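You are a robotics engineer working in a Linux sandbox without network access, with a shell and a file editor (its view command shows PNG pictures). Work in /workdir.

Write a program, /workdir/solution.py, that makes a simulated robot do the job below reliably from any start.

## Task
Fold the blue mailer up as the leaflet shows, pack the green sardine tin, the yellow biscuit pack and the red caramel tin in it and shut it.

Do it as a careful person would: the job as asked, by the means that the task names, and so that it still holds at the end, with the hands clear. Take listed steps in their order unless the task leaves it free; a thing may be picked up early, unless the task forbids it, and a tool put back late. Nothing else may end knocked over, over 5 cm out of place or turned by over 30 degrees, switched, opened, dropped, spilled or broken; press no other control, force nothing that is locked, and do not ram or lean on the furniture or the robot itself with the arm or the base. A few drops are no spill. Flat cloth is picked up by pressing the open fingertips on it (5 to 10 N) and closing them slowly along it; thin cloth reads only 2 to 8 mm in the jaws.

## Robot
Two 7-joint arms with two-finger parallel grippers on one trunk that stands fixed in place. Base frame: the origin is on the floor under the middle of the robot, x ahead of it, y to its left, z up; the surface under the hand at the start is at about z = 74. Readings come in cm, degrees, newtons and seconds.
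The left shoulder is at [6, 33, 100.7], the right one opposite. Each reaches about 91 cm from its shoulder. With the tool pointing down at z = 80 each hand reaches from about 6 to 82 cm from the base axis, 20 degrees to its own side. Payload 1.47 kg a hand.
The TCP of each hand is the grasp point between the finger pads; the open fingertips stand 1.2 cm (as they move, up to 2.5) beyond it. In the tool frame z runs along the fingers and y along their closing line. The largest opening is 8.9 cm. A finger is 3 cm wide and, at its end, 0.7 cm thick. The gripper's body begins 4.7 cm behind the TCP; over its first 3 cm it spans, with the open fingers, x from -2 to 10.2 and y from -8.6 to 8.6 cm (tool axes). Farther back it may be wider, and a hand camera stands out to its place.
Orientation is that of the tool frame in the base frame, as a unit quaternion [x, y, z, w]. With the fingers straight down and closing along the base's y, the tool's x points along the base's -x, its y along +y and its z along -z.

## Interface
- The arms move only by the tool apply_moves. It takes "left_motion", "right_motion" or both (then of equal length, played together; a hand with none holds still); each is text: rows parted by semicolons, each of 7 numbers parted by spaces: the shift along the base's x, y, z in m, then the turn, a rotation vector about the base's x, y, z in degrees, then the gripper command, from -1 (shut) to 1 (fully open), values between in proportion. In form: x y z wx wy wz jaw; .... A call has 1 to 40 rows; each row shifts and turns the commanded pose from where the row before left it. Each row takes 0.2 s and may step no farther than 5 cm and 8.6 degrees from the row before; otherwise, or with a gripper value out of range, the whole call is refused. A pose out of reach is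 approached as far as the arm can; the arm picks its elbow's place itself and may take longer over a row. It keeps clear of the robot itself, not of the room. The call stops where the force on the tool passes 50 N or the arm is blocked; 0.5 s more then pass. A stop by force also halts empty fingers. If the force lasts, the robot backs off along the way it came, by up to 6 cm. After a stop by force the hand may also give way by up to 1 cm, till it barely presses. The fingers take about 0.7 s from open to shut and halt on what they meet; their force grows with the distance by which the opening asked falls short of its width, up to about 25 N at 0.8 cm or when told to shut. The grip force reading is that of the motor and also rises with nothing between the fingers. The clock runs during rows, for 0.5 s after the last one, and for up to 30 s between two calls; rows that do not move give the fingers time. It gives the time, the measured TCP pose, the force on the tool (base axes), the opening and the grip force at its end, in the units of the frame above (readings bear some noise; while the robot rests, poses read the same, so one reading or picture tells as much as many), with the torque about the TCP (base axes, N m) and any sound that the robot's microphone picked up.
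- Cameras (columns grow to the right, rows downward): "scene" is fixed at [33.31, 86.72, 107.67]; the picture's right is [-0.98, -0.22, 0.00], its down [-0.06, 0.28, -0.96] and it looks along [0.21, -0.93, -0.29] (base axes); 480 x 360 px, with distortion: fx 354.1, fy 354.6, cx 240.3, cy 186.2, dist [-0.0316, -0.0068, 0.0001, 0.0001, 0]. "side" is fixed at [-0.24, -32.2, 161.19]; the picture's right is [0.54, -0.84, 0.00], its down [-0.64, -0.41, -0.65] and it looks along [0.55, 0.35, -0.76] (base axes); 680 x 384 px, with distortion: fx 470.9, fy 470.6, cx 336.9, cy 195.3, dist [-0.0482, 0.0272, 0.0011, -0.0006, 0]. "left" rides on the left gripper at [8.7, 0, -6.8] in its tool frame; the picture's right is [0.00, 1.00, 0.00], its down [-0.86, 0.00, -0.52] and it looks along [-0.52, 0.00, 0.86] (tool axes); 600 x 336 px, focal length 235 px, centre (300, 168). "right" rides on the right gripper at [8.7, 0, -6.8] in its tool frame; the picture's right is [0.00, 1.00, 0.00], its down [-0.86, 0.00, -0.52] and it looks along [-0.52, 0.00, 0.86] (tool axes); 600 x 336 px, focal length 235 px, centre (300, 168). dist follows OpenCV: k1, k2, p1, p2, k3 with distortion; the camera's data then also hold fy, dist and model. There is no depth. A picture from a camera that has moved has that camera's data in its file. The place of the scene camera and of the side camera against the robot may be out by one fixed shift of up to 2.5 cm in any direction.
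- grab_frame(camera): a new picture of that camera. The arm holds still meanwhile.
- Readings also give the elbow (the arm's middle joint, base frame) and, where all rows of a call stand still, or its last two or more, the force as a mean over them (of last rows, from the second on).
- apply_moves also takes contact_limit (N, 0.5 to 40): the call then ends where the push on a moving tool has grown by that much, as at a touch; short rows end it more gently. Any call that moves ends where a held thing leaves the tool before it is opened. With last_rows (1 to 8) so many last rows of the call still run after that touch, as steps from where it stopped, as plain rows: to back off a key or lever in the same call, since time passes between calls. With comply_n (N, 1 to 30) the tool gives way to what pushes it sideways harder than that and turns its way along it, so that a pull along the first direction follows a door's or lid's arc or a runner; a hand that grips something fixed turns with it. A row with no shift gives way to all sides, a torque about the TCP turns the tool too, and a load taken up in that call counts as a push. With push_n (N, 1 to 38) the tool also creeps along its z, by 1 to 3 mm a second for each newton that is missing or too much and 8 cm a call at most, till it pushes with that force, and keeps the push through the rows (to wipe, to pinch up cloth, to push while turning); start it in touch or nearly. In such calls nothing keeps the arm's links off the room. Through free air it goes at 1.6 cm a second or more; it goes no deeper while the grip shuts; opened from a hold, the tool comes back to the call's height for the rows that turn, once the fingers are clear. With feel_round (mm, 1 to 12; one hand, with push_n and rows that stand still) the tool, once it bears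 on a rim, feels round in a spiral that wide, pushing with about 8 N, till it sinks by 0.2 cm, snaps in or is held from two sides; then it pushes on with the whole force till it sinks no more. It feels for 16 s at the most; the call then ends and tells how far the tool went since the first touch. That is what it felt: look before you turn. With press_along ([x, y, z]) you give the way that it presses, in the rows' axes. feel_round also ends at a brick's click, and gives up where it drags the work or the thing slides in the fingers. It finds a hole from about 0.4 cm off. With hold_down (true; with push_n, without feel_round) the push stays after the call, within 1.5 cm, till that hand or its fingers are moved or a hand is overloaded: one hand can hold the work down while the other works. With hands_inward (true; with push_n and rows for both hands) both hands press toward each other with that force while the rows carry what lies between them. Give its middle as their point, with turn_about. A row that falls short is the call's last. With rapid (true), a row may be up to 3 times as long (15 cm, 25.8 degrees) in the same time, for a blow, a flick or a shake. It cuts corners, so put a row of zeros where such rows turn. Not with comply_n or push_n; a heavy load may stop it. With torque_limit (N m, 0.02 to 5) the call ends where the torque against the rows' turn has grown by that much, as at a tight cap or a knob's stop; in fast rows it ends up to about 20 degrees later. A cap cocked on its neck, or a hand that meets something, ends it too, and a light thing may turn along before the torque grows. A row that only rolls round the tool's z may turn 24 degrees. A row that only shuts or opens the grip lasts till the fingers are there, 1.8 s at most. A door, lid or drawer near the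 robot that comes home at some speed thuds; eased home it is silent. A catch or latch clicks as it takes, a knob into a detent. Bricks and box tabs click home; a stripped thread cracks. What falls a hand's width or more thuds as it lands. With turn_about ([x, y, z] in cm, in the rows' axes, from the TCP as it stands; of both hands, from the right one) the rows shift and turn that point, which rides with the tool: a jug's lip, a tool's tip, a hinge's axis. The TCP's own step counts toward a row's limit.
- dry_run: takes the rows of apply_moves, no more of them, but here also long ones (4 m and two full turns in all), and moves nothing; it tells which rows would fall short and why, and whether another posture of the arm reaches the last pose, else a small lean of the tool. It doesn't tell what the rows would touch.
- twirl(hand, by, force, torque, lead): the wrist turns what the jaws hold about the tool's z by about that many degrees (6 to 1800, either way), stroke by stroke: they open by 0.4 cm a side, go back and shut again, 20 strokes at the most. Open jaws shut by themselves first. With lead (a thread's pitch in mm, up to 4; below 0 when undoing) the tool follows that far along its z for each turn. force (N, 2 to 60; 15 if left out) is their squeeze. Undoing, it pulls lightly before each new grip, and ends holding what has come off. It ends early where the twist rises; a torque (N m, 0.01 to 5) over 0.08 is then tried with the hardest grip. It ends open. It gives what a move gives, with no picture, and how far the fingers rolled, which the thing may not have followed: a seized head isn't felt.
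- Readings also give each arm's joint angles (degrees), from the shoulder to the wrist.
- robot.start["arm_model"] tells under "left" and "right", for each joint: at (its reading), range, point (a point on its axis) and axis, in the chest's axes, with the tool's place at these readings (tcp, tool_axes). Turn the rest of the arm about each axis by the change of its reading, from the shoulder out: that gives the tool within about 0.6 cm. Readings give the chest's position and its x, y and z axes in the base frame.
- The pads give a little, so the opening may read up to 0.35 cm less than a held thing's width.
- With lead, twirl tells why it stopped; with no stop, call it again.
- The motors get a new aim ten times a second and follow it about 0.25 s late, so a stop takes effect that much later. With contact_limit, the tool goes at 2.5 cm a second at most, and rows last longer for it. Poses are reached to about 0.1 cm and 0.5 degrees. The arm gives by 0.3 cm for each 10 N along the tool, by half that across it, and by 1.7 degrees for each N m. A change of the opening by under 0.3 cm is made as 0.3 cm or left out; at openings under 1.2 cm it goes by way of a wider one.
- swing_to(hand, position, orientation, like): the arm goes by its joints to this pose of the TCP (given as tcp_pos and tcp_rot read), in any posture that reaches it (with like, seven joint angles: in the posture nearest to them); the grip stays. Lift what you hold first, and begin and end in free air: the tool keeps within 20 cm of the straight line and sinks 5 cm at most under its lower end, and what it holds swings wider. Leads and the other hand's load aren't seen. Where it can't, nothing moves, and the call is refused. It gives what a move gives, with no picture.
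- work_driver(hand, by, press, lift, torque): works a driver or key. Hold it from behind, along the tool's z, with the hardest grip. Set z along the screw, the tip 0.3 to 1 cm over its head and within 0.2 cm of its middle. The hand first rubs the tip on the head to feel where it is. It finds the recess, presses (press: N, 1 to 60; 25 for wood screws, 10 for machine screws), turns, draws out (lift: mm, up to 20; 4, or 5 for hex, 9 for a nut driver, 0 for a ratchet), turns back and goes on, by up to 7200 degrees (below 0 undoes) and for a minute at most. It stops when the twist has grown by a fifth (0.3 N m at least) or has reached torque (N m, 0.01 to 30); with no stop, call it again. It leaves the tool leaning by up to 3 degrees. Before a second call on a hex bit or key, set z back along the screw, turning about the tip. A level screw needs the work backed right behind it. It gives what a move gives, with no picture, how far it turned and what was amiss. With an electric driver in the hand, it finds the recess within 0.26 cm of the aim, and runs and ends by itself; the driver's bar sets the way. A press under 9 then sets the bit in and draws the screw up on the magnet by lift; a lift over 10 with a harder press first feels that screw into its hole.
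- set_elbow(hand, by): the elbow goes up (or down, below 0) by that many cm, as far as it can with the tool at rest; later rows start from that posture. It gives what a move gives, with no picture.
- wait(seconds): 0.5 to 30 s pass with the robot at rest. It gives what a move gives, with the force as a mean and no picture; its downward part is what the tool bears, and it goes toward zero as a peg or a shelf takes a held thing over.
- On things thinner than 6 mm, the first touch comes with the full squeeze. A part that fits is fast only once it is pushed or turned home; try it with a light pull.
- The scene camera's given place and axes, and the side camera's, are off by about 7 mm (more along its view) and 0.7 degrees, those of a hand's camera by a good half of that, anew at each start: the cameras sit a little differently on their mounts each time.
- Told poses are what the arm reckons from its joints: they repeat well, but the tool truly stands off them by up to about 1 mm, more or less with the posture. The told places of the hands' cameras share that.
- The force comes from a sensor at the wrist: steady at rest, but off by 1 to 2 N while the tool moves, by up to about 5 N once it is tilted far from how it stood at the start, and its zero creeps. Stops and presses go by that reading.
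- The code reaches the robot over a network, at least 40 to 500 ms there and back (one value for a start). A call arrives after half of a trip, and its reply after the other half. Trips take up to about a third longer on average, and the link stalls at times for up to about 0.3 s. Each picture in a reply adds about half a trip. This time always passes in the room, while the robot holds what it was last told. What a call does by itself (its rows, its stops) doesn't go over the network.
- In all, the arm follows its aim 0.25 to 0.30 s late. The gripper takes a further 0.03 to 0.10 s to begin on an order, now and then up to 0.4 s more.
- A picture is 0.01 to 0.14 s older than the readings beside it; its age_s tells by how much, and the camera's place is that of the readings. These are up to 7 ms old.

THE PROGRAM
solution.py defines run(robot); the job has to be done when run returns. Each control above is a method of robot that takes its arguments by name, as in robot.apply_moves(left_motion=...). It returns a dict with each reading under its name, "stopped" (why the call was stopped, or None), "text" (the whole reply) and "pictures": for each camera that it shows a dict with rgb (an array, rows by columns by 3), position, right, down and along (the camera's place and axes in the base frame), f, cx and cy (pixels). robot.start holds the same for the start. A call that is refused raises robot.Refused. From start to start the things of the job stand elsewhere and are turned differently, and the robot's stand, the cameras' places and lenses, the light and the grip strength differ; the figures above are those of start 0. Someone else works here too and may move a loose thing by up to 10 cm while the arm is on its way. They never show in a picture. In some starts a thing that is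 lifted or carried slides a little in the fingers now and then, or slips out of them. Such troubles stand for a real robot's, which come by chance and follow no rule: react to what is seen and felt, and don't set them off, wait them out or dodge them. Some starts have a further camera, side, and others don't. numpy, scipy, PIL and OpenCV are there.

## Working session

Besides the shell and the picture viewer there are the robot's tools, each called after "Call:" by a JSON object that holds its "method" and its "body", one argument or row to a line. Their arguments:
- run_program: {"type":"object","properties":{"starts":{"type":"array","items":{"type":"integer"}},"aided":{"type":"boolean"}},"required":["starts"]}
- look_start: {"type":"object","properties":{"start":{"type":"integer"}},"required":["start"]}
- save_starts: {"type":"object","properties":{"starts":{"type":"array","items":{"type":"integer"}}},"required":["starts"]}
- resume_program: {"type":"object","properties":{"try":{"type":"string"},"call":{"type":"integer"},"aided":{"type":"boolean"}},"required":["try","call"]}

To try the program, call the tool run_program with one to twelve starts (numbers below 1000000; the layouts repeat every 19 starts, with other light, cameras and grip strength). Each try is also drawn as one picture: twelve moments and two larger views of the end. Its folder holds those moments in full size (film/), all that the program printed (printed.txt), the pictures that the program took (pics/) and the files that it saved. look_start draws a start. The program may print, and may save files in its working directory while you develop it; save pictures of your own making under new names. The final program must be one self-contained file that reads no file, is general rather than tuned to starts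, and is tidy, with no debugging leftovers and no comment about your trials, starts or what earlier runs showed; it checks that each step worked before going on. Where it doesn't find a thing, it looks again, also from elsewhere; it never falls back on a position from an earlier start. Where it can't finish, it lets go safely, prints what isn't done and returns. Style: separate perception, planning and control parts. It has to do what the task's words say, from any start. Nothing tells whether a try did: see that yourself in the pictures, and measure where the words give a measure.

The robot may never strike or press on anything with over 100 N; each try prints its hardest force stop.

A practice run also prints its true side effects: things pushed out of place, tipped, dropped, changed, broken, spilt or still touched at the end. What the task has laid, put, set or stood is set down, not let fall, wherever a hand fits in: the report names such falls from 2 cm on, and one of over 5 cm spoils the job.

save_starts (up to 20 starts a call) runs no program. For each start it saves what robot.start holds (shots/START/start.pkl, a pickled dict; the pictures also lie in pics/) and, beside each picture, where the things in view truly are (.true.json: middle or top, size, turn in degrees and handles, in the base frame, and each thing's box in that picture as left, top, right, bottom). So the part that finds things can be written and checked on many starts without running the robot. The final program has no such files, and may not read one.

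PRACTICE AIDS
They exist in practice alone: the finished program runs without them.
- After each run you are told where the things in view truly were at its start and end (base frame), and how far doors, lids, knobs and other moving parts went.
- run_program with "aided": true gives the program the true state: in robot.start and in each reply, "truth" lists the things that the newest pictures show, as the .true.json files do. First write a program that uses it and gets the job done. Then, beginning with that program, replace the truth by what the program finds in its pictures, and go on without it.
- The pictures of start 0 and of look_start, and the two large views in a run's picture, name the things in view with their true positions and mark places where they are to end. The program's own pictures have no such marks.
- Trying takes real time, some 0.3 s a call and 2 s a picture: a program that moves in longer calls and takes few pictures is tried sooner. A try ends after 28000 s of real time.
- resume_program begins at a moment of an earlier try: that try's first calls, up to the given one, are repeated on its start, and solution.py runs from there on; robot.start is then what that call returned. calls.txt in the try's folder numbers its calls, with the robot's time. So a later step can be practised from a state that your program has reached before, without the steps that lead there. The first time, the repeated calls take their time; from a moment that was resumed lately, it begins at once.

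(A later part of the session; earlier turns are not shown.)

```bash
cd /workdir; cat src/3_planning.py
```

```text
# ======================================================================================================================
# Planning: the arms' reach, and where the mailer should stand
# ======================================================================================================================

def between(start, end, part):
    """The pose part of the way along the straight move from one pose to another."""
    turn = rot(part * rot_vector(end.rotation @ start.rotation.T))
    return Pose(start.position + part * (end.position - start.position), turn @ start.rotation, end.width)


def steps_between(start, end, length, turn):
    """In how many steps of at most this length and turn the move is made."""
    return int(np.ceil(max(1, np.linalg.norm(end.position - start.position) / length - 1e-6,
                           np.linalg.norm(rot_vector(end.rotation @ start.rotation.T)) / turn - 1e-6)))


def filled_in(poses, length=8, turn=25):
    path = poses[:1]
    for start, end in zip(poses, poses[1:]):
        count = steps_between(start, end, length, turn)
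        path += [between(start, end, k / count) for k in range(1, count)] + [end]
    return path


class ArmModel:
    """The kinematics of one arm, from the joint axes that the robot tells. Joint angles are in radians."""

    def __init__(self, start, side):
        model, chest = start['arm_model'][side], vec(*start['chest position'])
        self.zero, self.limits = np.radians(model['at']), np.radians(model['range'])
        self.points, self.tcp = vec(*model['point']) + chest, vec(*model['tcp']) + chest
        self.axes = np.array([unit(axis) for axis in model['axis']])
        self.tool = Rotation.from_matrix(vec(*model['tool_axes']).T).as_matrix()
        self.crosses = np.array([np.cross(np.eye(3), axis) for axis in self.axes])
        self.shoulder = self.points[0]

    def forward(self, joints):
        """The TCP's position and rotation, and each joint's point and axis."""
        by = (joints - self.zero)[:, None, None]
        turns = np.eye(3) + np.sin(by) * self.crosses + (1 - np.cos(by)) * self.crosses @ self.crosses
        R, shift, points, axes = np.eye(3), np.zeros(3), np.empty((7, 3)), np.empty((7, 3))
        for i in range(7):
            points[i], axes[i] = R @ self.points[i] + shift, R @ self.axes[i]
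            R = R @ turns[i]
            shift = points[i] - R @ self.points[i]
        return R @ self.tcp + shift, R @ self.tool, points, axes

    def solve(self, joints, pose, swivel):
        """Joint angles near the given ones that reach the pose with the elbow so swivelled, and the miss that is left."""
        for _ in range(12):
            position, rotation, points, axes = self.forward(joints)
            miss = np.r_[pose.position - position, 20 * np.radians(rot_vector(pose.rotation @ rotation.T))]
            if np.linalg.norm(miss) < 0.1:
                break
            J = np.c_[np.c_[np.cross(axes, position - points), 20 * axes], 2 * np.eye(7)[2]]
            joints = joints + np.linalg.solve(J @ J.T + 2 * np.eye(7), J @ np.r_[miss, 2 * (swivel - joints[2])])
        return joints, np.linalg.norm(miss)

    def margin(self, joints, poses):
        """The least room, in degrees, that the joints keep to their ends, a stretched arm and a whirling wrist."""
        least, swivel = 180.0, joints[2]
        for pose in filled_in(poses):
            before = joints
            joints, miss = self.solve(joints, pose, swivel)
            room = np.degrees(np.minimum(joints - self.limits[:, 0], self.limits[:, 1] - joints)).min()
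            stretch, whirl = np.degrees(joints[3]) - 30, 60 - np.degrees(abs(joints - before)[4])
            least = min(least, room, stretch / 1.5, whirl, 180 if miss < 0.3 else -miss)
            if least < -15:
                break
        return least

    def first_joints(self, pose, swivel):
        """The joint angles for a pose, found by way of the plain posture with the fingers down."""
        bearing = azimuth_of(pose.position - 25 * pose.rotation[:, 2] - self.shoulder)
        joints = np.radians([bearing - 0.7 * swivel, 10, swivel, 100, 0, 70, 0])
        position, rotation = self.forward(joints)[:2]
        axis = np.cross(rotation[:, 2], pose.rotation[:, 2]) + 1e-9
        tilt = unit(axis) * np.degrees(np.arctan2(np.linalg.norm(axis), rotation[:, 2] @ pose.rotation[:, 2]))
        for part in (0.33, 0.67, 1):
            on_the_way = Pose(position + part * (pose.position - position), rot(part * tilt) @ rotation, 0)
            joints = self.solve(joints, on_the_way, np.radians(swivel))[0]
        _, rotation, _, axes = self.forward(joints)
        joints[6] = np.radians(wrap(np.degrees(joints[6]) + rot_vector(pose.rotation @ rotation.T) @ axes[6]))
        return self.solve(joints, pose, np.radians(swivel))[0]

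    def posture(self, poses):
        """The joint angles to begin a path in, the elbow as upright as the path allows, and their margin."""
        best = None
        for outward in (0, 25, -25, 45, 65):
            joints = self.first_joints(poses[0], -np.sign(self.shoulder[1]) * outward)
            margin = self.margin(joints, poses) - abs(outward) / 12
            if best is None or margin > best[1]:
                best = joints, margin
            if margin > 18:
                break
        return best


def parking(side, mailer):
    """The base pose in which an idle hand waits, well to its side of the mailer and looking at it."""
    y = np.clip(mailer['y'] - SIDES[side] * 42, -45, 62)
    return fingers_at((38, y, mailer['z'] + 26), downward(-90 * SIDES[side]), OPEN)


def survey_poses(model, mailer):
    """Base poses that show the flat blank from three sides and heights, which reveals how the camera is mounted."""
    way = (place_of(mailer) + 5 * heading(mailer['yaw'] + 90) - model.shoulder) * (1, 1, 0)
    spot = (model.shoulder + unit(way) * np.clip(np.linalg.norm(way), 40, 57)) * (1, 1, 0) + mailer['z'] * UP
    poses = []
    for turn, height in ((-90, 25), (-150, 14), (90, 21)):
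        camera = azimuth_of(way) + turn
        poses.append(fingers_at(spot + (0.6 * height - 3.3) * heading(camera) + height * UP, downward(camera), OPEN))
    return poses


def sketch(*parts):
    """A few poses that stand for a whole path."""
    return [pose for part in parts for pose in part[:-1:4] + part[-1:]]


def gated(*parts):
    return [at_gate(parts[0][0])] + sketch(*parts)


def from_above(pose):
    return [shifted(pose, 12 * UP), pose]


# A stage is a part of the job for which the mailer stays in one place: the x, y and yaw that suit the arms best, and
# the paths that the hands take there, and how far the mailer has to stay from the goods.
Stage = namedtuple('Stage', 'station paths aloof', defaults=[0])
HOLD, WALL_HOLD = gated(front_hold()), gated(wall_hold())
EARS, RAISE = gated(*ear_fold(-1, 142), *ear_fold(1, 142)), gated(pry_outline(PRY_SIDE), *side_raise())
ROLL, WING = gated(*side_roll()), gated(*wing_fold(180))
SHOVEL = gated([lid_shovel(0, 22)], [lid_shovel(angle) for angle in range(0, 147, 7)], [lid_shovel(80, 24)])
FLAT_STAGE = Stage((43, 28, -79), [
    ('left', SHOVEL), ('right', sketch(pry_outline(PRY_FRONT), *front_fold(143))),
    ('left', from_above(floor_press('front'))), ('left', gated(pry_outline(PRY_BACK))), ('left', HOLD),
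    ('right', gated([floor_press('back')])), ('right', gated([floor_press('side')]))])
RIGHT_STAGE = Stage((43, 31, -104), [('left', HOLD), ('right', RAISE), ('right', EARS)])
LEFT_STAGE = Stage((44, 30, -99), [('right', HOLD), ('left', RAISE), ('left', EARS)])
LOCK_STAGE = Stage((44, 30, -101), [('right', HOLD), ('right', ROLL), ('left', ROLL), ('left', WING),
                                    ('left', gated([ear_press(72, 6), ear_press(90)])), ('right', WALL_HOLD)])
PACK_STAGE = Stage((44, 18, -100), [('right', gated([over_box(0, -2, 12), over_box(-3, 0, 1)])), ('right', WALL_HOLD)], 13)
SHUT_STAGE = Stage((47, 20, -92), [('left', HOLD), ('right', gated(*tuck_fold(116))), ('right', WING),
                                   ('left', gated(*lid_shut()))])


def way_between(start, end):
    """The mailer's states, a short step apart, on the straight way to another place."""
    by = vec(end['x'] - start['x'], end['y'] - start['y'], wrap(end['yaw'] - start['yaw']))
    parts = np.linspace(0, 1, 2 + int(max(np.linalg.norm(by[:2]) / 1.5, abs(by[2]) / 4)))
    return [{**start, **{key: start[key] + part * change for key, change in zip(PLACE, by)}} for part in parts]


class Site:
    """The free part of the table: from its front edge to the strip where the leaflet stands, round the loose goods."""

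    def __init__(self, models, mailer, goods, edge):
        self.models, rim = models, MAILER.rim(mailer)
        self.near = rim[MAILER.owners == 0, 0].min() if edge is None else edge
        self.far = max(rim[:, 0].max() + 0.3, 0 if edge is None else edge + 53)
        row = vec(*(place_of(state)[:2] for state in goods.values()))
        along = np.linalg.svd(row - row.mean(0))[2][0]
        self.board = Block(*row.mean(0), azimuth_of(along), 30, 15, 0, mailer['z'] + BOARD_HEIGHT)
        self.goods = goods

    def is_free(self, points, room):
        blocks = [self.board] + [footprint(good, state) for good, state in self.goods.items()]
        return points[:, 0].max() <= self.far and not any(
            ((block.distance(points) < room) & (points[:, 2] < block.top + 0.7)).any() for block in blocks)

    def way(self, mailer, station):
        """A free way for the mailer: turning as it goes, else after it; None if there is neither."""
        shifted_only = {**station, 'yaw': mailer['yaw']}
        ways = way_between(mailer, station), way_between(mailer, shifted_only) + way_between(shifted_only, station)[1:]
        return next((way for way in ways if all(self.is_free(MAILER.rim(state), 0) for state in way[2:])), None)

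    def allows(self, stage, mailer, station):
        """Whether the mailer can be slid to this station, and the hands have room for the stage's work there."""
        rim = MAILER.rim(station)
        if rim[MAILER.owners == 0, 0].min() < self.near - 0.5 or not self.is_free(rim, 0 if station is mailer else 1):
            return False
        if any(np.linalg.norm((rim - place_of(state))[:, :2], axis=1).min() < stage.aloof for state in self.goods.values()):
            return False
        hands = [hand_corners(Frame(station, side).to_base(pose)) for side, path in stage.paths for pose in path]
        return self.is_free(np.concatenate(hands), 1) and self.way(mailer, station) is not None

    def margin(self, stage, station, floor):
        """The least margin of the stage's paths; it gives up once that is under `floor`."""
        least = np.inf
        for side, path in stage.paths:
            least = min(least, self.models[side].posture([Frame(station, side).to_base(pose) for pose in path])[1])
            if least < floor:
                break
        return least

    def station(self, stage, mailer):
        """Where the mailer should stand for a stage: where it is, if that is near enough; None if nowhere will do."""
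        offsets = sorted(product(range(-12, 13, 2), range(-12, 22, 3), range(-24, 25, 6)),
                         key=lambda by: np.linalg.norm(vec(*by) * (1, 0.8, 0.5)))
        stations = ({**mailer, **dict(zip(PLACE, vec(*by) + stage.station))} for by in offsets)
        best, best_margin = None, -3
        for station in islice((station for station in stations if self.allows(stage, mailer, station)), 60):
            margin = self.margin(stage, station, best_margin)
            if margin > best_margin:
                best, best_margin = station, margin
            if margin >= 11:
                break
        near = best is None or len(way_between(mailer, best)) <= 3
        if near and self.allows(stage, mailer, mailer) and self.margin(stage, mailer, -3) > np.clip(best_margin - 4, -3, 8):
            return mailer
        return best


# ======================================================================================================================
# Planning: packing. The right hand does it.
# ======================================================================================================================

# The goods have to stay clear of the wings and the tuck flap, which come down inside the walls. The open hand fits only
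# into the middle of the box, so the first two are set down there and then pushed aside.
TRAY = Block(0, 0, 0, 21, 13.3, 0, None)
ROOM = Block(0, 0.35, 0, 17.8, 12.5, 0, None)
LANDINGS = {CARAMELS: (2.2, -2.8), BISCUITS: (-1.8, 0.4), SARDINES: (0.2, 0.6)}
ASIDE = {CARAMELS: 5.95, BISCUITS: -6.15}
GRIP_HEIGHT = 0.7


def goods_lookouts(height):
    """Base poses from which the right hand overlooks the table."""
    return [fingers_at((x, y, height + 27), downward(camera), OPEN)
            for x, y, camera in ((37, -26, 165), (48, -36, 100), (48, -18, 0), (35, -8, 200), (45, -45, 150))]


def grasp(good, state, camera, height, slack):
    """The base pose of the jaws across a good, their tips this high above its foot."""
    return fingers_at(place_of(state) + height * UP, downward(camera), good.width + slack)


def way_in(width, x):
    """How a good is carried: low to the side of the box, up, and over the wall."""
    return [over_box(*point, width=width) for point in ((24, -5, 5.8), (22, -4, 10.8), (x, -2.5, 10.8))]


def grasp_camera(good, goods, mailer, model):
    """The camera's azimuth for picking a good up: the hand clear of the others and the mailer, the arm at ease."""
    state, rim = goods[good], MAILER.rim(mailer)
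    onward = [Frame(mailer, 'right').to_base(pose) for pose in way_in(good.width, 0)]

    def merit(camera):
        pose = grasp(good, state, camera, GRIP_HEIGHT, 2)
        corners = hand_corners(pose)
        tips = corners[corners[:, 2] < state['z'] + GOOD_HEIGHT]
        beside = min([1.5] + [footprint(other, goods[other]).distance(tips).min() for other in goods if other is not good])
        apart = min(4, np.linalg.norm(corners[:, None] - rim, axis=2).min())
        ease = min(15, model.posture([shifted(pose, 10 * UP), pose] + onward)[1])
        return 6 * beside + 3 * apart + ease - abs(wrap(camera - mailer['yaw'] - 270)) / 60

    if good.rounding == good.width / 2:
        return max(range(0, 360, 20), key=merit)
    return max(state['yaw'], state['yaw'] + 180, key=merit)


def landing(good, packed):
    """The X, Y and turn at which a good is set down, with room round it and the fingers. `packed` holds footprints."""
    body = Block(0, 0, 90, good.length, good.width, good.rounding, None).outline()
    points = np.r_[body, mirrored([(good.width / 2 + FINGER + 0.35, y) for y in (-1.5, 0, 1.5)])]

    def merit(spot):
        x, y, turn = spot
        placed = points @ rot_z(-turn)[:2, :2] + (x, y)
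        room = min([0.5, 0.5 - ROOM.distance(placed).max(), -0.15 - TRAY.distance(placed).max()]
                   + [other.distance(placed).min() for other in packed])
        return room - 0.03 * np.linalg.norm(vec(x, y, turn / 8) - (*LANDINGS[good], 0))

    spots = product(np.arange(-2.2, 2.3, 0.2), np.arange(-2.8, 1.3, 0.2), range(-12, 13, 3))
    return max((spot for spot in spots if abs(spot[0]) + 0.08 * abs(spot[2]) < 2.3), key=merit)


def overhang(block):
    """By how much a packed good has to be shifted to be clear of the wings and the tuck flap."""
    outline, half = block.outline() - (ROOM.x, ROOM.y), vec(ROOM.length, ROOM.width) / 2
    return np.r_[np.maximum(-half - outline.min(0), 0) + np.minimum(half - outline.max(0), 0), 0]


def side_push(block, x):
    """Shut fingers go down beside a packed good and push it outward till its middle is at this X."""
    side, half = np.sign(x), block.width / 2 / cos(wrap(block.yaw - 90, 180))
    start, end = block.x - side * (half + FINGER + 0.7), x - side * (block.width / 2 + FINGER)
    return [over_box(at, block.y, z) for at, z in ((start, 3.8), (start, 1.0), (end, 1.0))]


def top_spot(block):
    """Shut fingers over a packed good, as near its middle as the hand gets."""
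    return over_box(np.clip(block.x, -5, 5), np.clip(block.y, -4.5, 4), block.top + 1.5)
```

```bash
cd /workdir; cat src/4_control.py; cat B L; ls dev; cat dev/harness.py dev/truth.py; cat dev/extra.py 2>/dev/null
```

```text
# ======================================================================================================================
# Control
# ======================================================================================================================

class Trouble(Exception):
    """A step did not go as it should."""


class Rig:
    """The robot, its latest readings, and what is known of the mailer."""

    def __init__(self, robot):
        self.robot, self.readings = robot, robot.start
        self.mailer = dict(FLAT, x=0.0, y=0.0, z=TABLE_HEIGHT, yaw=0.0)
        self.hands = {side: Hand(self, side) for side in SIDES}

    def call(self, control, **arguments):
        try:
            self.readings = getattr(self.robot, control)(**arguments)
        except self.robot.Refused as refusal:
            raise Trouble(f'the robot refused {control}: {refusal}') from None
        return self.readings

    def wait(self, seconds):
        self.call('wait', seconds=seconds)

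    def view(self, camera):
        picture = self.robot.grab_frame(camera=camera)['pictures'][camera]
        return View(picture, self.hands[camera].mount) if camera in self.hands else View(picture)


class Hand:
    """One arm with its gripper. Poses and forces are in its frame of the mailer unless they are called base."""

    def __init__(self, rig, side):
        self.rig, self.side = rig, side
        self.model = ArmModel(rig.robot.start, side)
        self.mount = np.zeros(6)
        self.base_aim = self.base_pose

    def reading(self, name):
        return self.rig.readings[f'{self.side}_{name}']

    @property
    def frame(self):
        return Frame(self.rig.mailer, self.side)

    @property
    def base_pose(self):
        rotation = Rotation.from_quat(self.reading('tcp_rot')).as_matrix()
        return Pose(vec(*self.reading('tcp_pos')), rotation, self.reading('grip_width'))

    @property
    def pose(self):
        return self.frame.to_local(self.base_pose)

    @property
    def aim(self):
        return self.frame.to_local(self.base_aim)

    @property
    def force(self):
        return vec(*self.reading('force')) @ self.frame.axes

    @property
    def joints(self):
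        return np.radians(self.reading('joint angles'))

    def resync(self):
        self.base_aim = self.base_pose._replace(width=self.base_aim.width)

    def rows(self, base_poses, step, hold):
        """For each row of a move through these poses, the pose that it ends in."""
        rows, start = [], self.base_aim
        for end in base_poses:
            count = steps_between(start, end, step, 8)
            rows += [between(start, end, k / count) for k in range(1, count)] + [end]
            start = end
        return rows + [start] * hold

    def play(self, rows, options):
        """Sends rows to the robot. Gives why it stopped, if it did, and how many rows it played."""
        lines = []
        for start, end in zip([self.base_aim] + rows, rows):
            turn = rot_vector(end.rotation @ start.rotation.T)
            jaw = np.clip(2 * end.width / OPEN - 1, -1, 1)
            lines.append(' '.join(f'{value:.6f}' for value in (*(end.position - start.position) / 100, *turn, jaw)))
        reply = self.rig.call('apply_moves', **{f'{self.side}_motion': ';'.join(lines)}, **options)
        stop_row = re.search(r'in row (\d+)', reply['stopped'] or '')
        played = int(stop_row[1]) if stop_row else len(rows)
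        self.base_aim = rows[played - 1]
        shortfall = max(map(float, re.findall(r'short by (\d+\.?\d*)', reply['text'])), default=0)
        if reply['stopped'] or shortfall:
            self.resync()
        if shortfall > 1:
            raise Trouble(f'the {self.side} arm cannot reach')
        return reply['stopped'], played

    def follow(self, base_poses, step=3.0, hold=0, **options):
        """Moves through base poses in straight lines. Tells whether a contact limit ended the move."""
        rows = self.rows(base_poses, step, hold)
        while rows:
            stopped, played = self.play(rows[:40], options)
            if not stopped:
                rows = rows[played:]
            elif 'as much as was asked' in stopped:
                return True
            elif 'left the tool' not in stopped:
                raise Trouble(f'the {self.side} arm was stopped: {stopped}')
            else:
                rows = self.rows(rows[played:] or rows[-1:], 1.1 * step, 0)
        return False

    def move(self, *poses, **options):
        return self.follow([self.frame.to_base(pose) for pose in poses], **options)

    def shift(self, by, width=None, **options):
        return self.move(shifted(self.aim, by, width), **options)

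    def grip(self, width):
        self.shift(np.zeros(3), width, hold=2)

    def holds(self, good):
        return -0.33 < self.pose.width - good.width < 0.5

    def rise(self, height=13, **options):
        self.shift(max(0, height - tips_of(self.aim)[2]) * UP, **options)

    def swing(self, *base_poses):
        """Goes by the joints to the first pose, in a posture that suits the others too. The grip stays."""
        first, joints = base_poses[0], self.model.posture(list(base_poses))[0]
        reply = self.rig.call('swing_to', hand=self.side, position=first.position.tolist(), like=np.degrees(joints).tolist(),
                              orientation=Rotation.from_matrix(first.rotation).as_quat().tolist())
        self.base_aim = first._replace(width=self.base_aim.width)
        if reply['stopped']:
            self.resync()
            raise Trouble(f'the {self.side} arm was stopped: {reply["stopped"]}')

    def begin(self, path, then=()):
        """Swings to the first pose of a path and moves through the rest, in a posture that suits what follows."""
        self.swing(*map(self.frame.to_base, path + sketch(list(then))))
        self.move(shifted(path[0], 0, path[1].width), *path[1:], step=4)

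    def enter(self, path, then=()):
        """Takes up a path by way of the gate."""
        self.begin([at_gate(path[0])] + path, then)

    def leave(self):
        """Goes up clear of the walls and back to the gate."""
        self.rise()
        self.move(at_gate(self.aim), step=4)

    def park(self):
        self.swing(parking(self.side, self.rig.mailer))

    def touch(self, depth, force=3.0):
        """Goes down slowly till it meets something. Tells whether it did."""
        return self.shift(-depth * UP, step=0.3, contact_limit=force)

    def push_along(self, base_poses, force, **options):
        """Moves through level base poses while it pushes down with this force."""
        self.follow(base_poses, push_n=force, press_along=[0, 0, -1], **options)
        sag = vec(*self.reading('force')) * (0.06, 0.06, 0.03)
        self.base_aim = self.base_aim._replace(position=self.base_pose.position - sag)

    def bear(self, force, slide=np.zeros(3)):
        """Pushes down with this force, and keeps the push till the hand is moved again."""
        self.push_along([self.frame.to_base(shifted(self.aim, slide))], force, step=0.2, hold=3, hold_down=True)

    def pin(self, force, braced=np.zeros(3)):
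        """Presses what lies under the fingers on the table. The arm's own give is taken out, but for a bracing force."""
        if not self.touch(2.5, 4):
            raise Trouble('there is no table under the mailer')
        self.bear(force, 0.02 * force * unit((self.model.shoulder - self.base_aim.position) @ self.frame.axes * (1, 1, 0)))
        self.bear(force, 0.065 * (self.force - braced) * (1, 1, 0))

    def slide(self, way, lift=0.15, force=0):
        """Takes the mailer along a way of states, held in the jaws or, with a force, under the fingertips."""
        held, raised = self.aim, shifted(self.aim, lift * UP)
        poses = [Frame(state, self.side).to_base(raised) for state in way]
        if force:
            self.push_along(poses[:1] * 3 + poses, force, step=0.8)
        else:
            self.follow(poses + [Frame(way[-1], self.side).to_base(held)], step=1.6)
        self.rig.mailer = way[-1]

    def pry(self, pry):
        """Bends a flat panel up by its free edge, keeping the push on that edge steady. Ends beside the edge."""
        hover, normal = pry_pose(pry, 0, -0.7, 0.8), heading(pry.normal)
        self.move(hover, step=1.5)
        zero, depth, met = self.force, pry.push / 11, False
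        table = 0.8 + (self.pose.position - hover.position)[2] if self.touch(1.3) else 0.05
        for angle in pry.angles:
            self.move(pry_pose(pry, angle, depth, table + 0.03 * pry.push * min(1, angle / 6)), step=0.3)
            outward = pry_turn(pry, angle) @ normal
            push = (self.force - zero) @ outward
            if met and push < 0.25 * pry.push:
                break
            met = met or push > 0.4 * pry.push
            if met and angle:
                depth += np.clip((pry.push - push) / 11, -0.3, 0.3)
        self.shift((depth + 0.8) * outward + 0.7 * normal)

    def press_home(self):
        """Pushes down in small steps, giving way sideways, till the tabs click. Tells whether they did."""
        for depth in (0.6,) + 11 * (0.3,):
            self.shift(0.05 * self.force * (1, 1, 0) - depth * UP, step=0.3, hold=1)
            if 'click' in self.rig.readings['text']:
                return True
            if self.force[2] > 39 or tips_of(self.pose)[2] < 0.4:
                break
        return False


#!/bin/bash
# B [until] [run step] : development build
cd /workdir
R=None; [ -n "$2" ] && R="('$(ls -d /workdir/runs/$2_*)', '$3')"
{ cat src/*.py dev/truth.py dev/harness.py; [ -f dev/extra.py ] && cat dev/extra.py; echo "UNTIL = '$1'"; echo "RESUME = $R"; } > solution.py
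python3 -c "import ast;ast.parse(open('/workdir/solution.py').read())"
[ -n "$2" ] && { ls -d runs/$2_*; grep "==== $3" runs/$2_*/log.txt; }
true
#!/bin/bash
# L run [from-step] [width]
f=$(ls -d /workdir/runs/${1:-*}* | tail -1)/log.txt
if [ -n "$2" ]; then sed -n "/==== $2/,\$p" $f; else cat $f; fi | sed 's/  */ /g' | cut -c1-${3:-200}
data.py
edges.pkl
env.py
goods.py
harness.py
ik1.py
kin.py
lib0.py
lib1.py
lib2.py
rect.py
show.py
steps.py
topdown.py
truth.py

# ---- development harness ----
import pickle, time, traceback, sys
LOG = open('log.txt', 'w')
D = dict(n=0, seen={}, T={}, t0=time.time(), last={})
def log(*a): print(*a, file=LOG); LOG.flush()
def fm(v, n=1): return '(' + ','.join(('%.*f' % (n, x)).replace('0.', '.') if abs(x) < 1 else '%.*f' % (n, x) for x in v) + ')'
def note(r):
    D['seen'] = {t['name']: t for t in r.get('truth', [])}; D['T'].update(D['seen'])
def changes():
    st = true_state(D['seen']); out = []
    for k, v in SHORT.items():
        if k in st and abs(st[k] - D['last'].get(k, 0)) > 1.6: out.append('%s=%.0f' % (v, st[k])); D['last'][k] = st[k]
    m = D['seen'].get('blue mailer')
    if m:
        b = vec(*m['centre'], m['yaw'] / 4, m['tilt'] / 4)
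        if abs(b - D.get('box', 0)).max() > .26: D['box'] = b; out.append('box%s y%.0f t%.0f' % (fm(m['centre']), m['yaw'], m['tilt']))
    for g in GOODS:
        t = D['seen'].get(g.name)
        if t and 'rig' in D:
            b = vec(*t['centre'], t['tilt'] / 8)
            if abs(b - D.get(g.name, b * 0)).max() > .3:
                if g.name in D:
                    f = Frame(D['rig'].mailer, 'right'); out.append('%s%s y%.0f t%.0f' % (g.name.split()[1][:3], fm((b[:3] - f.origin) @ f.axes), (t['yaw'] - D['rig'].mailer['yaw']) % 180, t['tilt']))
                D[g.name] = b
    return ' '.join(out)
def caller():
    f = sys._getframe(2)
    while f and not isinstance(f.f_locals.get('self'), Job): f = f.f_back
    return '%s:%d' % (f.f_code.co_name, f.f_lineno) if f else ''
_call = Rig.call
def call(self, control, **a):
    D['rig'] = self
    r = _call(self, control, **a)
    D['n'] += 1; note(r)
    side = a.get('hand') or next((s for s in SIDES if s + '_motion' in a), None)
    t = ''
    for s, h in self.hands.items():
        if s == side:
            t = ' %s:%s f%s' % (s[0], fm(tips_of(h.pose)), fm(h.force, 0)) + (' q%s' % np.round(h.reading('joint angles')).astype(int).tolist() if control == 'swing_to' else ' w%.2f' % h.pose.width if h.pose.width < 8.8 else '') + t
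        elif np.linalg.norm(h.force) > 3.5: t += ' %s:f%s' % (s[0], fm(h.force, 0))
    extra = [l.replace('the force on the tool changed by as much as was asked', 'TOUCH').split('; the commanded')[0].replace('out of reach, approached as far as the arm can', 'REACH') for l in r['text'].split('\n') if l and not any(l.startswith(k) for k in ('clock', 'left_', 'right_', 'chest', 'left joints', 'right joints', 'truth', 'stops so far'))]
    log('#%d %s%s | %s %s' % (D['n'], caller(), t.replace(', ', ','), changes(), '!! ' + ' / '.join(extra) if extra else ''))
    return r
Rig.call = call
def view(self, camera):
    r = self.robot.grab_frame(camera=camera); D['n'] += 1; note(r)
    c = r['pictures'][camera]; mount = self.hands[camera].mount if camera in self.hands else np.zeros(6)
    cv2.imwrite('p%03d_%s.png' % (D['n'], camera), c['rgb'][..., ::-1])
    pickle.dump(dict({k: v for k, v in c.items() if k != 'rgb'}, truth=dict(D['T']), fresh=list(D['seen']), mount=mount, mailer=dict(self.mailer), by=caller(), hands={s: tuple(h.base_pose) for s, h in self.hands.items()}), open('p%03d_%s.pkl' % (D['n'], camera), 'wb'))
    ch = changes()
    if ch: log('#%d pic | %s' % (D['n'], ch))
    return View(c, mount)
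Rig.view = view
_track = track_mailer
def track_mailer(views, state, doubts):
    t0 = time.process_time(); fit = _track(views, state, doubts); tr = true_state(D['seen']); t = ''
    pickle.dump((state, doubts, len(views), fit.state), open('t%03d.pkl' % D['n'], 'wb'))
    if 'x' in tr:
        d = (place_of(fit.state) - place_of(tr)) @ rot_z(tr['yaw'])
        t = 'err%s %.1f ' % (fm(d[:2], 2), wrap(fit.state['yaw'] - tr['yaw'])) + ' '.join('%s %.0f/%.0f' % (SHORT[k], fit.state[k], tr[k]) for k in SHORT if k in tr and (k in doubts or abs(fit.state[k] - tr[k]) > 5))
    log('   fit#%d %s share %.2f n%d %s (%.1fs)' % (D['n'], caller(), fit.share, fit.support, t, time.process_time() - t0))
    return fit
_find = find_good
def find_good(good, view, height, expected=None):
    st = _find(good, view, height, expected); t = D['seen'].get(good.name)
    if st or t: log('   good#%d %s %s' % (D['n'], good.name.split()[1][:3], 'MISS' if not st else 'untrue' if not t else 'err%s %.0f' % (fm((place_of(st) + UP - t['centre']) @ rot_z(D['rig'].mailer['yaw']), 2), 0 if good is CARAMELS else wrap(st['yaw'] - t['yaw'], 180))))
    return st
class Resumed:
    def __init__(s, robot, start): s.__dict__.update(robot=robot, start={**start, **robot.start})
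    def __getattr__(s, k): return getattr(s.robot, k)
def checkpoint(job, name):
    rig = job.rig
    data = {k: v for k, v in vars(job).items() if not isinstance(v, (Rig, Hand, Site)) and k not in ('packed', 'carried')}
    site = job.site and (job.site.near, job.site.far, tuple(job.site.board), {g.name: v for g, v in job.site.goods.items()})
    pickle.dump(dict(job=plain(data), packed={g.name: tuple(b) for g, b in job.packed.items()}, site=site, mailer=rig.mailer, hands={s: (h.mount, tuple(h.base_aim)) for s, h in rig.hands.items()}, start={k: rig.robot.start[k] for k in ('arm_model', 'chest position')}, n=D['n']), open('ck_%s.pkl' % name, 'wb'))
    log('==== %s at #%d t=%.0f real=%.0f' % (name, D['n'], rig.readings['clock'], time.time() - D['t0']))
def plain(data): return {k: ('T', type(v).__name__, tuple(v)) if hasattr(v, '_fields') else v for k, v in data.items()}
def run(robot):
    note(robot.start)
    ck = pickle.load(open(RESUME[0] + '/ck_%s.pkl' % RESUME[1], 'rb')) if RESUME else None
    job = Job(Resumed(robot, ck['start']) if ck else robot)
    if ck:
        vars(job).update({k: globals()[v[1]](*v[2]) if isinstance(v, tuple) and v[:1] == ('T',) else v for k, v in ck['job'].items()}); job.rig.mailer = ck['mailer']; D['n'] = ck['n']
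        if ck['site']:
            job.site = S = Site.__new__(Site); S.models = {s: h.model for s, h in job.rig.hands.items()}; S.near, S.far = ck['site'][:2]; b = ck['site'][2]; S.board = Block(*b) if len(b) == 7 else Block(*b[:5], 0, b[5]); job.packed = {g: Block(*ck['packed'][g.name]) for g in GOODS if g.name in ck.get('packed', ())}; S.goods = {g: ck['site'][3][g.name] for g in GOODS if g.name in ck['site'][3]}
        for s, h in job.rig.hands.items(): h.mount, h.base_aim = ck['hands'][s][0], Pose(*ck['hands'][s][1])
    steps = job.steps(); names = [s.__name__ for s in steps]
    try:
        for step in steps[names.index(RESUME[1]) if ck else 0:]:
            checkpoint(job, step.__name__)
            if step.__name__ == UNTIL: break
            step()
        else: checkpoint(job, 'end')
    except Trouble as e:
        log('TROUBLE', e); print('TROUBLE', e)
        for c in ('scene', 'left', 'right'): job.rig.view(c)
    except Exception: log(traceback.format_exc()[-1500:])
NAMES = {'front wall': 'front', 'back wall': 'back', 'lid': 'lid', 'tuck flap': 'tuck'}
for _s in SIDES:
    NAMES.update({f'{_s} {k}': f'{_s} {k}' for k in ('front ear', 'back ear', 'outer wall', 'wall top', 'inner wall')})
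    NAMES[f'{_s} lid wing'] = f'{_s} wing'
SHORT = {'front': 'F', 'back': 'B', 'lid': 'L', 'tuck': 'T'}
for _s in SIDES:
    SHORT.update({f'{_s} {k}': _s[0] + v for k, v in (('front ear', 'fe'), ('back ear', 'be'), ('outer wall', 'o'), ('wall top', 't'), ('inner wall', 'i'), ('wing', 'w'))})
def true_state(seen):
    st = {v: seen['blue mailer ' + k]['now'] for k, v in NAMES.items() if 'blue mailer ' + k in seen}
    P, Q = [], []
    for n, q in (('back wall', (0, 6.65)), ('front wall', (0, -6.65)), ('right outer wall', (10.82, 0)), ('left outer wall', (-10.82, 0))):
        if 'blue mailer ' + n in seen: P.append(seen['blue mailer ' + n]['pivot'][:2]); Q.append(q)
    m = seen.get('blue mailer')
    if m: P.append(m['centre'][:2]); Q.append((0, 0))
    if not P: return st
    p = np.array(P) @ [1, 1j]; q = np.array(Q) @ [1, 1j]
    e = ((p - p.mean()) * np.conj(q - q.mean())).sum()
    for n, sg in (('back wall', 1), ('front wall', -1), ('right outer wall', 1j), ('left outer wall', -1j)):
        if 'blue mailer ' + n in seen: e += 30 * sg * (np.array(seen['blue mailer ' + n]['axis'][:2]) @ [1, 1j])
    if m: e += 30 * np.exp(1j * np.radians(m['yaw']))
    e /= abs(e); o = p.mean() - e * q.mean()
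    st.update(x=o.real, y=o.imag, z=74.0, yaw=np.degrees(np.angle(e)))
    return st
def overlay(shape, state, view, scale=2, img=None):
    if img is None: img = cv2.resize(np.uint8(255 * (view.rgb / 255) ** .7)[..., ::-1], None, fx=scale, fy=scale, interpolation=cv2.INTER_CUBIC)
    m = cv2.resize(silhouette(shape, state, view) * 255, None, fx=scale, fy=scale)
    cv2.drawContours(img, cv2.findContours(np.uint8(m > 127), cv2.RETR_LIST, cv2.CHAIN_APPROX_NONE)[0], -1, (255, 255, 255), 1)
    c = Contour(shape, state, view, 4)
    if len(c.chosen):
        for p, r in zip(c.found, c.misses(*shape.frames(state))):
            cv2.circle(img, tuple(np.int32((p + .5) * scale)), 2, (0, 255, 0) if abs(r) < 1.5 else (0, 0, 255), -1)
    return img
```

```bash
cd /workdir; cat src/5_job.py
```

```text
# ======================================================================================================================
# The job
# ======================================================================================================================

def attempts(aim, count=3):
    """Counts the tries at something; the caller breaks off once it has worked."""
    yield from range(count)
    raise Trouble(f'could not {aim}')


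class Job:
    def __init__(self, robot):
        self.rig = Rig(robot)
        self.left, self.right = self.rig.hands['left'], self.rig.hands['right']
        self.site = None
        self.packed = {}
        self.carried = None

    # ---- Looking ----

    def accept(self, views, expected):
        """Takes over what the views show of the mailer, if they show it well. `expected` names creases in doubt."""
        fit = track_mailer(views, {**self.rig.mailer, **expected}, list(expected))
        if fit.share > 0.5 and fit.support > 30:
            self.rig.mailer = fit.state
            return True
        return False

    def look(self, hand, expected=None):
        """Finds from beside the mailer how it stands and is folded."""
        views = []
        for lookout in map(hand.frame.to_base, lookouts()):
            if hand.model.posture([lookout])[1] > 3:
                hand.swing(lookout)
                views.append(self.rig.view(hand.side))
                if self.accept(views, expected or {}):
                    return
        raise Trouble('the mailer cannot be made out')

    def glance(self, hand, expected):
        """Looks from where the hand is, and from beside the mailer only if that doesn't do."""
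        if not self.accept([self.rig.view(hand.side)], expected):
            hand.rise()
            self.look(hand, expected)

    def shows_rather(self, hand, change):
        """Whether the hand's picture shows the mailer with these creases changed rather than as it was."""
        views, before = [self.rig.view(hand.side)], self.rig.mailer
        return agreement(MAILER, {**before, **change}, views) > agreement(MAILER, before, views)

    def angle(self, crease):
        return self.rig.mailer[crease]

    def height(self, panel):
        """How high a panel reaches above the table."""
        return MAILER.rim(self.rig.mailer)[MAILER.owners == MAILER.names.index(panel), 2].max() - self.rig.mailer['z']

    def survey(self):
        rig = self.rig
        rig.mailer = find_mailer([View(picture) for picture in rig.robot.start['pictures'].values()], rig.mailer)
        self.right.park()
        for hand in (self.left, self.right):
            views = []
            for pose in survey_poses(hand.model, rig.mailer) + [parking(hand.side, rig.mailer)]:
                hand.swing(pose)
                views.append(rig.view(hand.side))
            fit = refine(MAILER, rig.mailer, views, dict(x=2, y=2, yaw=5), calibrate=True)
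            rig.mailer, hand.mount = fit.state, fit.mount
        goods = self.search(GOODS)
        if len(goods) < len(GOODS):
            raise Trouble('the goods cannot be found')
        self.site = Site({side: hand.model for side, hand in rig.hands.items()}, rig.mailer, goods,
                         find_table_edge(views, rig.mailer))

    def search(self, goods):
        """Looks over the table for these goods. Gives the states of those that it finds."""
        found, height = {}, self.rig.mailer['z']
        for lookout in goods_lookouts(height):
            self.right.swing(lookout)
            view = self.rig.view('right')
            for good in goods:
                state = find_good(good, view, height + BOARD_HEIGHT)
                if state and view.shows(view.project(good.shape.rim(state))).all():
                    found.setdefault(good, state)
            if len(found) == len(goods):
                break
        return found

    # ---- Holding and moving the mailer ----

    def way_to(self, stage):
        """The way to the stage's station; empty if the mailer stands there."""
        station = self.site.station(stage, self.rig.mailer)
        if station is None:
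            raise Trouble('there is no place where the arms reach the mailer')
        return [] if station is self.rig.mailer else self.site.way(self.rig.mailer, station)

    def bring_blank(self):
        """Slides the flat blank under the left fingertips to where it is folded."""
        for _ in attempts('slide the blank into place', 4):
            self.look(self.left)
            way = self.way_to(FLAT_STAGE)
            if not way:
                break
            self.right.swing(parking('right', min(way, key=lambda state: state['y'])))
            spot = floor_press('drag')
            self.left.begin(from_above(spot), [self.left.frame.to_local(Frame(way[-1], 'left').to_base(spot))])
            self.left.touch(2.5, 4)
            self.left.slide(way, lift=0, force=14)
            self.left.rise()

    def is_at(self, hand, pose, within):
        return np.linalg.norm((tips_of(hand.pose) - tips_of(pose))[:2]) < within

    def hold(self, hand, path, stage):
        """Takes the mailer by a wall, brings it to the stage's station and holds it down. The other hand has looked."""
        other = self.rig.hands[OTHER[hand.side]]
        for _ in attempts('take hold of the mailer'):
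            hand.enter(path()[:2])
            hand.move(*path()[2:], step=1.5, hold=2)
            if self.carry(hand, stage):
                hand.bear(10)
            self.look(other)
            if self.is_at(hand, path()[-1], 1.5):
                break
            self.let_go(hand)
            self.look(hand)

    def carry(self, hand, stage):
        way = self.way_to(stage)
        if way:
            other = self.rig.hands[OTHER[hand.side]]
            other.swing(parking(other.side, min(way, key=lambda state: SIDES[other.side] * state['y'])))
            hand.slide(way)
        return True

    def let_go(self, hand):
        hand.grip(4)
        hand.leave()

    # ---- Folding ----

    def pry_up(self, hand, pry, expected, panel, height, then=()):
        """Pries a panel till it rests this high above the table."""
        for _ in attempts(f'lift the {panel} off the table', 4):
            if self.height(panel) > height:
                break
            if tips_of(hand.aim)[2] > 12:
                hand.enter(pry_outline(pry)[:1], pry_outline(pry) + list(then))
            hand.pry(pry)
            self.glance(hand, expected)

    def fold_front_wall(self):
        left, right = self.left, self.right
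        spot = floor_press('front')
        for _ in attempts('pin the blank down'):
            self.bring_blank()
            left.begin(from_above(spot))
            left.pin(28, braced=6 * Y)
            self.look(right)
            if self.is_at(left, spot, 2):
                break
            left.rise()
        top = 143
        for _ in attempts('fold the front wall up'):
            entry, arc, out = front_fold(top)
            self.pry_up(right, PRY_FRONT, {'front': 12}, 'front', 1.1, entry + arc)
            if tips_of(right.aim)[2] > 12:
                right.enter([shifted(entry[0], 9 * UP)], entry + arc)
            right.move(*entry)
            right.move(*arc, step=1)
            self.rig.wait(15)
            right.move(*out)
            right.leave()
            self.look(right, {'front': 86})
            if self.angle('front') > 75:
                break
            top += 5 * (self.angle('front') > 45)
        left.leave()

    def fold_back_wall(self):
        left, right = self.left, self.right
        for _ in attempts('fold the back wall up'):
            right.enter(from_above(floor_press('back')))
            right.pin(20)
            self.look(left)
            if self.is_at(right, floor_press('back'), 3):
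                self.pry_up(left, PRY_BACK, {'back': 9}, 'left wing', 1.9)
                left.leave()
                left.enter([lid_shovel(0, 22)], [lid_shovel(angle) for angle in range(0, 147, 7)])
                left.move(lid_shovel(0), step=1.5)
                left.move(*map(lid_shovel, [*range(6, 85, 6), *range(78, 29, -6)]), step=2)
                right.rise()
                right.begin(from_above(floor_press('side')))
                right.pin(25)
                left.move(*map(lid_shovel, np.linspace(30, 146, 19)), step=2)
                self.rig.wait(15)
                left.move(*map(lid_shovel, np.linspace(146, 80, 11)), step=2)
                left.move(lid_shovel(80, 24))
                left.move(at_gate(left.aim))
                self.look(left, {'back': 73})
            right.leave()
            if self.angle('back') > 60:
                break
            self.look(right)

    def fold_ears(self, hand):
        ears = {-1: f'{hand.side} front ear', 1: f'{hand.side} back ear'}
        for attempt in attempts(f'fold the {hand.side} ears in'):
            for end in (end for end, ear in ears.items() if self.angle(ear) < 65):
                entry, arc, out = ear_fold(end, 142 + 6 * attempt)
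                if tips_of(hand.aim)[2] > 12:
                    hand.enter(entry, arc)
                else:
                    hand.move(*entry)
                hand.move(*arc, step=1.2)
                self.rig.wait(3)
                hand.move(*out, step=1.5)
            hand.move(fingers_at((20, 0, 6), EAR_ATTITUDE), at_gate(hand.aim))
            self.look(hand, dict.fromkeys(ears.values(), 80))
            if min(map(self.angle, ears.values())) > 65:
                break

    def raise_side(self, hand):
        outer, inner = f'{hand.side} outer wall', f'{hand.side} inner wall'
        entry, lift, out = side_raise()
        for _ in attempts(f'raise the {hand.side} side', 4):
            if self.height(inner) > 6.5:
                break
            self.pry_up(hand, PRY_SIDE, {inner: 18}, inner, 1.5, entry + lift)
            if tips_of(hand.aim)[2] > 12:
                hand.enter(entry[:1], entry + lift)
            hand.move(*entry)
            hand.move(*lift, step=1)
            hand.move(*out)
            self.look(hand, {outer: 27, inner: 20})

    def prepare_side(self, hand, stage):
        """Folds one side's ears in and raises its wall part way, while the other hand holds the front wall."""
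        holder = self.rig.hands[OTHER[hand.side]]
        self.hold(holder, lambda: front_hold(self.angle('front')), stage)
        self.fold_ears(hand)
        self.raise_side(hand)

    def prepare_right_side(self):
        self.prepare_side(self.right, RIGHT_STAGE)
        self.let_go(self.left)

    def prepare_left_side(self):
        self.prepare_side(self.left, LEFT_STAGE)

    def lock_side(self, hand):
        """Rolls a raised side over the ears and presses its tabs into the floor."""
        walls = [f'{hand.side} {part}' for part in ('outer wall', 'wall top', 'inner wall')]
        entry, roll = side_roll()
        for _ in attempts(f'roll the {hand.side} side over the ears'):
            hand.enter(entry, roll)
            hand.move(*roll[:9], step=1.3)
            hand.move(*roll[9:], step=0.6)
            if self.shows_rather(hand, dict(zip(walls, (90, 30, 135)))):
                break
            self.let_go(hand)
            self.look(hand, {wall: self.angle(wall) for wall in walls[::2]})
            self.raise_side(hand)
        for _ in attempts(f'lock the {hand.side} wall', 4):
            if not hand.move(round_wall(3.2, 1.6), round_wall(1.4, 1.6), step=0.5, contact_limit=12):
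                hand.grip(0.8)
                if hand.press_home():
                    break
            hand.move(round_wall(3.6, hand.pose.width + 0.5), step=0.6)
            hand.move(round_wall(4.4, 1.2), round_wall(4.8, 0.8), step=0.2, hold=2)
        self.rig.mailer.update(zip(walls, (90, 79, 101)), front=89, back=89)
        self.rig.mailer.update({f'{hand.side} {end} ear': 90 for end in ('front', 'back')})
        hand.move(round_wall(1.5, 4), hold=1)

    def lock_right_side(self):
        left, right = self.left, self.right
        if self.way_to(LOCK_STAGE):
            self.carry(right, LOCK_STAGE)
            right.bear(10)
            self.look(left)
        back = self.angle('back')
        left.enter([ear_press(back, 7), ear_press(back, 1.2)])
        left.touch(2.5)
        left.move(*(ear_press(angle, -0.25) for angle in np.linspace(back, 90, 7)), step=0.4)
        left.bear(15)
        self.let_go(right)
        self.look(right, {'back': 87, 'front': 86})
        self.lock_side(right)
        right.rise()

    def lock_left_side(self):
        left, right = self.left, self.right
        right.move(*wall_hold(), hold=3)
        right.bear(8)
        left.leave()
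        self.look(left)
        self.lock_side(left)
        left.leave()
        self.look(left)

    def fold_wing(self, hand, top=182):
        entry, arc, out = wing_fold(top)
        hand.enter(entry, arc)
        hand.move(*arc, step=1.2)
        self.rig.wait(2)
        hand.move(*out, step=1.5)
        hand.move(at_gate(hand.aim))
        self.rig.mailer[f'{hand.side} wing'] = 92

    def fold_left_wing(self):
        self.fold_wing(self.left)
        self.left.park()
        self.carry(self.right, PACK_STAGE)
        self.let_go(self.right)
        self.look(self.right)

    # ---- Packing ----

    def approach(self, good):
        """Brings the open jaws just over a loose good, following it if it has moved. Gives the camera's azimuth."""
        hand, goods = self.right, self.site.goods
        camera = None
        for _ in attempts(f'get over the {good.name}', 10):
            if good not in goods:
                hand.rise()
                goods.update(self.search([good]))
                if good not in goods:
                    raise Trouble(f'the {good.name} cannot be found')
            expected = goods.get(good)
            if camera is None:
                camera = grasp_camera(good, goods, self.rig.mailer, hand.model)
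                hand.rise()
                hover = grasp(good, expected, camera, 11, 3)
                hand.swing(hover, grasp(good, expected, camera, 0, 3), *map(hand.frame.to_base, way_in(0, 0)))
                hand.follow([hover])
            low = tips_of(hand.aim)[2] < 7
            state = find_good(good, self.rig.view('right'), expected['z'], expected)
            if state is None:
                del goods[good]
                camera = None
                continue
            goods[good], moved = state, np.linalg.norm((place_of(state) - place_of(expected))[:2])
            turned = 0 if good.rounding == good.width / 2 else wrap(state['yaw'] - camera, 180)
            if moved > 3 or abs(turned) > 20:
                camera = None
                continue
            camera += turned
            hand.follow([grasp(good, state, camera, 3.3, 2.2)])
            if low and moved < 0.5 and abs(turned) < 4:
                return camera

    def pick(self, good):
        """Takes a loose good up. Tells whether the jaws hold it."""
        hand, camera = self.right, self.approach(good)
        if not hand.touch(4.8) or tips_of(hand.pose)[2] > BOARD_HEIGHT + 0.7:
            hand.rise(5)
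            return False
        state = {**self.site.goods[good], 'z': tips_of(hand.base_pose)[2]}
        hand.follow([grasp(good, state, camera, GRIP_HEIGHT, slack) for slack in (2.2, 0.6, -0.5)], hold=3)
        self.carried = good
        hand.rise(5.8, step=1.5)
        return hand.holds(good)

    def held_offset(self, good):
        """Where the good lies from the fingertips as the hand's picture shows it; None if that doesn't show it."""
        hand = self.right
        x, y, z = tips_of(hand.base_pose)
        expected = dict(x=x, y=y, z=z - GRIP_HEIGHT, yaw=azimuth_of(hand.base_pose.rotation[:, 0]))
        state = find_good(good, self.rig.view('right'), expected['z'], expected)
        return state and (place_of(state) - place_of(expected)) @ hand.frame.axes

    def set_down(self, good):
        """Carries the held good into the box and lets go of it there. Tells whether it was still held by then."""
        hand, width = self.right, good.width - 0.5
        x, y, turn = landing(good, self.packed.values())
        hand.move(*way_in(width, x), step=2.5)
        for last in (False, False, True):
            hand.move(over_box(x, y, 10.5 - 5.5 * last, turn, width), step=2)
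            offset = self.held_offset(good)
            if not hand.holds(good):
                return False
            spot = vec(x, y, 0) - (0 if offset is None else np.clip(offset[1], -3, 3) * heading(90 + turn))
            hand.move(over_box(*spot[:2], tips_of(hand.aim)[2], turn, width))
            if not hand.move(over_box(*spot[:2], 3.8, turn, width), step=2, contact_limit=4):
                hand.touch(3.4, 2.5)
            if last or tips_of(hand.pose)[2] < FLOOR_HEIGHT + GRIP_HEIGHT + 0.9:
                break
        hand.shift(0.1 * UP, good.width + 0.7, hold=3)
        return True

    def look_inside(self):
        """Finds the goods in the box, from over its middle. The fingers end shut."""
        hand = self.right
        hand.rise(5)
        hand.move(over_box(0, -2.5, tips_of(hand.aim)[2]), over_box(0, 1, 6), step=2)
        view = self.rig.view('right')
        self.accept([view], {})
        mailer = self.rig.mailer
        for good in GOODS:
            state = find_good(good, view, mailer['z'] + FLOOR_HEIGHT)
            if state and TRAY.distance(place_of(relative(state, mailer))) < 0:
                self.packed[good] = footprint(good, relative(state, mailer))
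                self.site.goods.pop(good, None)

    def settle(self, good):
        """Pushes a packed good aside to make room for the next, and draws it back where it lies too far out."""
        hand = self.right
        for _ in range(4):
            block = self.packed[good]
            shift, aside = overhang(block), ASIDE.get(good, 0)
            if shift.any():
                hand.move(top_spot(block))
                hand.touch(2.5)
                hand.push_along([hand.base_aim] * 2 + [hand.frame.to_base(shifted(hand.aim, shift + 0.3 * unit(shift)))],
                                4, step=0.4)
            elif aside and 0.3 < np.sign(aside) * (aside - block.x) < 7:
                above, beside, end = side_push(block, aside)
                hand.move(above)
                if not hand.move(beside, step=0.5, contact_limit=2.5):
                    hand.move(end, step=0.4, contact_limit=4)
                    hand.shift(-0.5 * np.sign(aside) * X)
            else:
                break
            self.look_inside()

    def pack(self, good):
        hand = self.right
        for _ in attempts(f'pack the {good.name}', 5):
            if self.pick(good):
                self.set_down(good)
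                self.look_inside()
            self.carried = None
            if good in self.packed:
                self.settle(good)
            if tips_of(hand.aim)[0] < 12 and abs(tips_of(hand.aim)[1]) < 7:
                hand.move(*way_in(0, 0)[:0:-1])
            if good in self.packed:
                break
            hand.grip(good.width + 2)

    def pack_caramels(self):
        self.pack(CARAMELS)

    def pack_biscuits(self):
        self.pack(BISCUITS)

    def pack_sardines(self):
        self.pack(SARDINES)

    # ---- The lid ----

    def fold_tuck(self, hand, top=116):
        entry, arc, out = tuck_fold(top)
        hand.enter(entry, arc)
        hand.move(arc[0], hold=1)
        hand.move(*arc[1:])
        hand.move(*out)
        hand.move(at_gate(hand.aim))
        self.rig.mailer['tuck'] = 59

    def fold_lid_flaps(self):
        left, right = self.left, self.right
        self.look(right)
        right.park()
        self.hold(left, front_hold, SHUT_STAGE)
        self.fold_tuck(right)
        self.fold_wing(right)
        right.park()
        self.let_go(left)

    def shut(self):
        left = self.left
        left.enter([lid_lookout()])
        self.accept([self.rig.view('left')], {flap: self.angle(flap) for flap in ('tuck', 'left wing', 'right wing')})
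        left.move(at_gate(left.aim))
        entry, swing, home = lid_shut()
        left.enter(entry, swing + home)
        if not left.move(*swing, step=1, contact_limit=14):
            left.move(*home[:2], step=1)
            left.move(*home[2:], step=0.5, contact_limit=14)
        left.rise(18, step=1.5)
        left.leave()
        self.look(left, {'lid': 90})
        left.park()

    def steps(self):
        return [self.survey, self.fold_front_wall, self.fold_back_wall, self.prepare_right_side, self.prepare_left_side,
                self.lock_right_side, self.lock_left_side, self.fold_left_wing, self.pack_caramels, self.pack_biscuits,
                self.pack_sardines, self.fold_lid_flaps, self.shut]


def run(robot):
    for step in Job(robot).steps():
        step()
```

```bash
cd /workdir; ./B "" 061 lock_left_side
```

```text
runs/061_start0
==== lock_left_side at #215 t=520 real=1068
```

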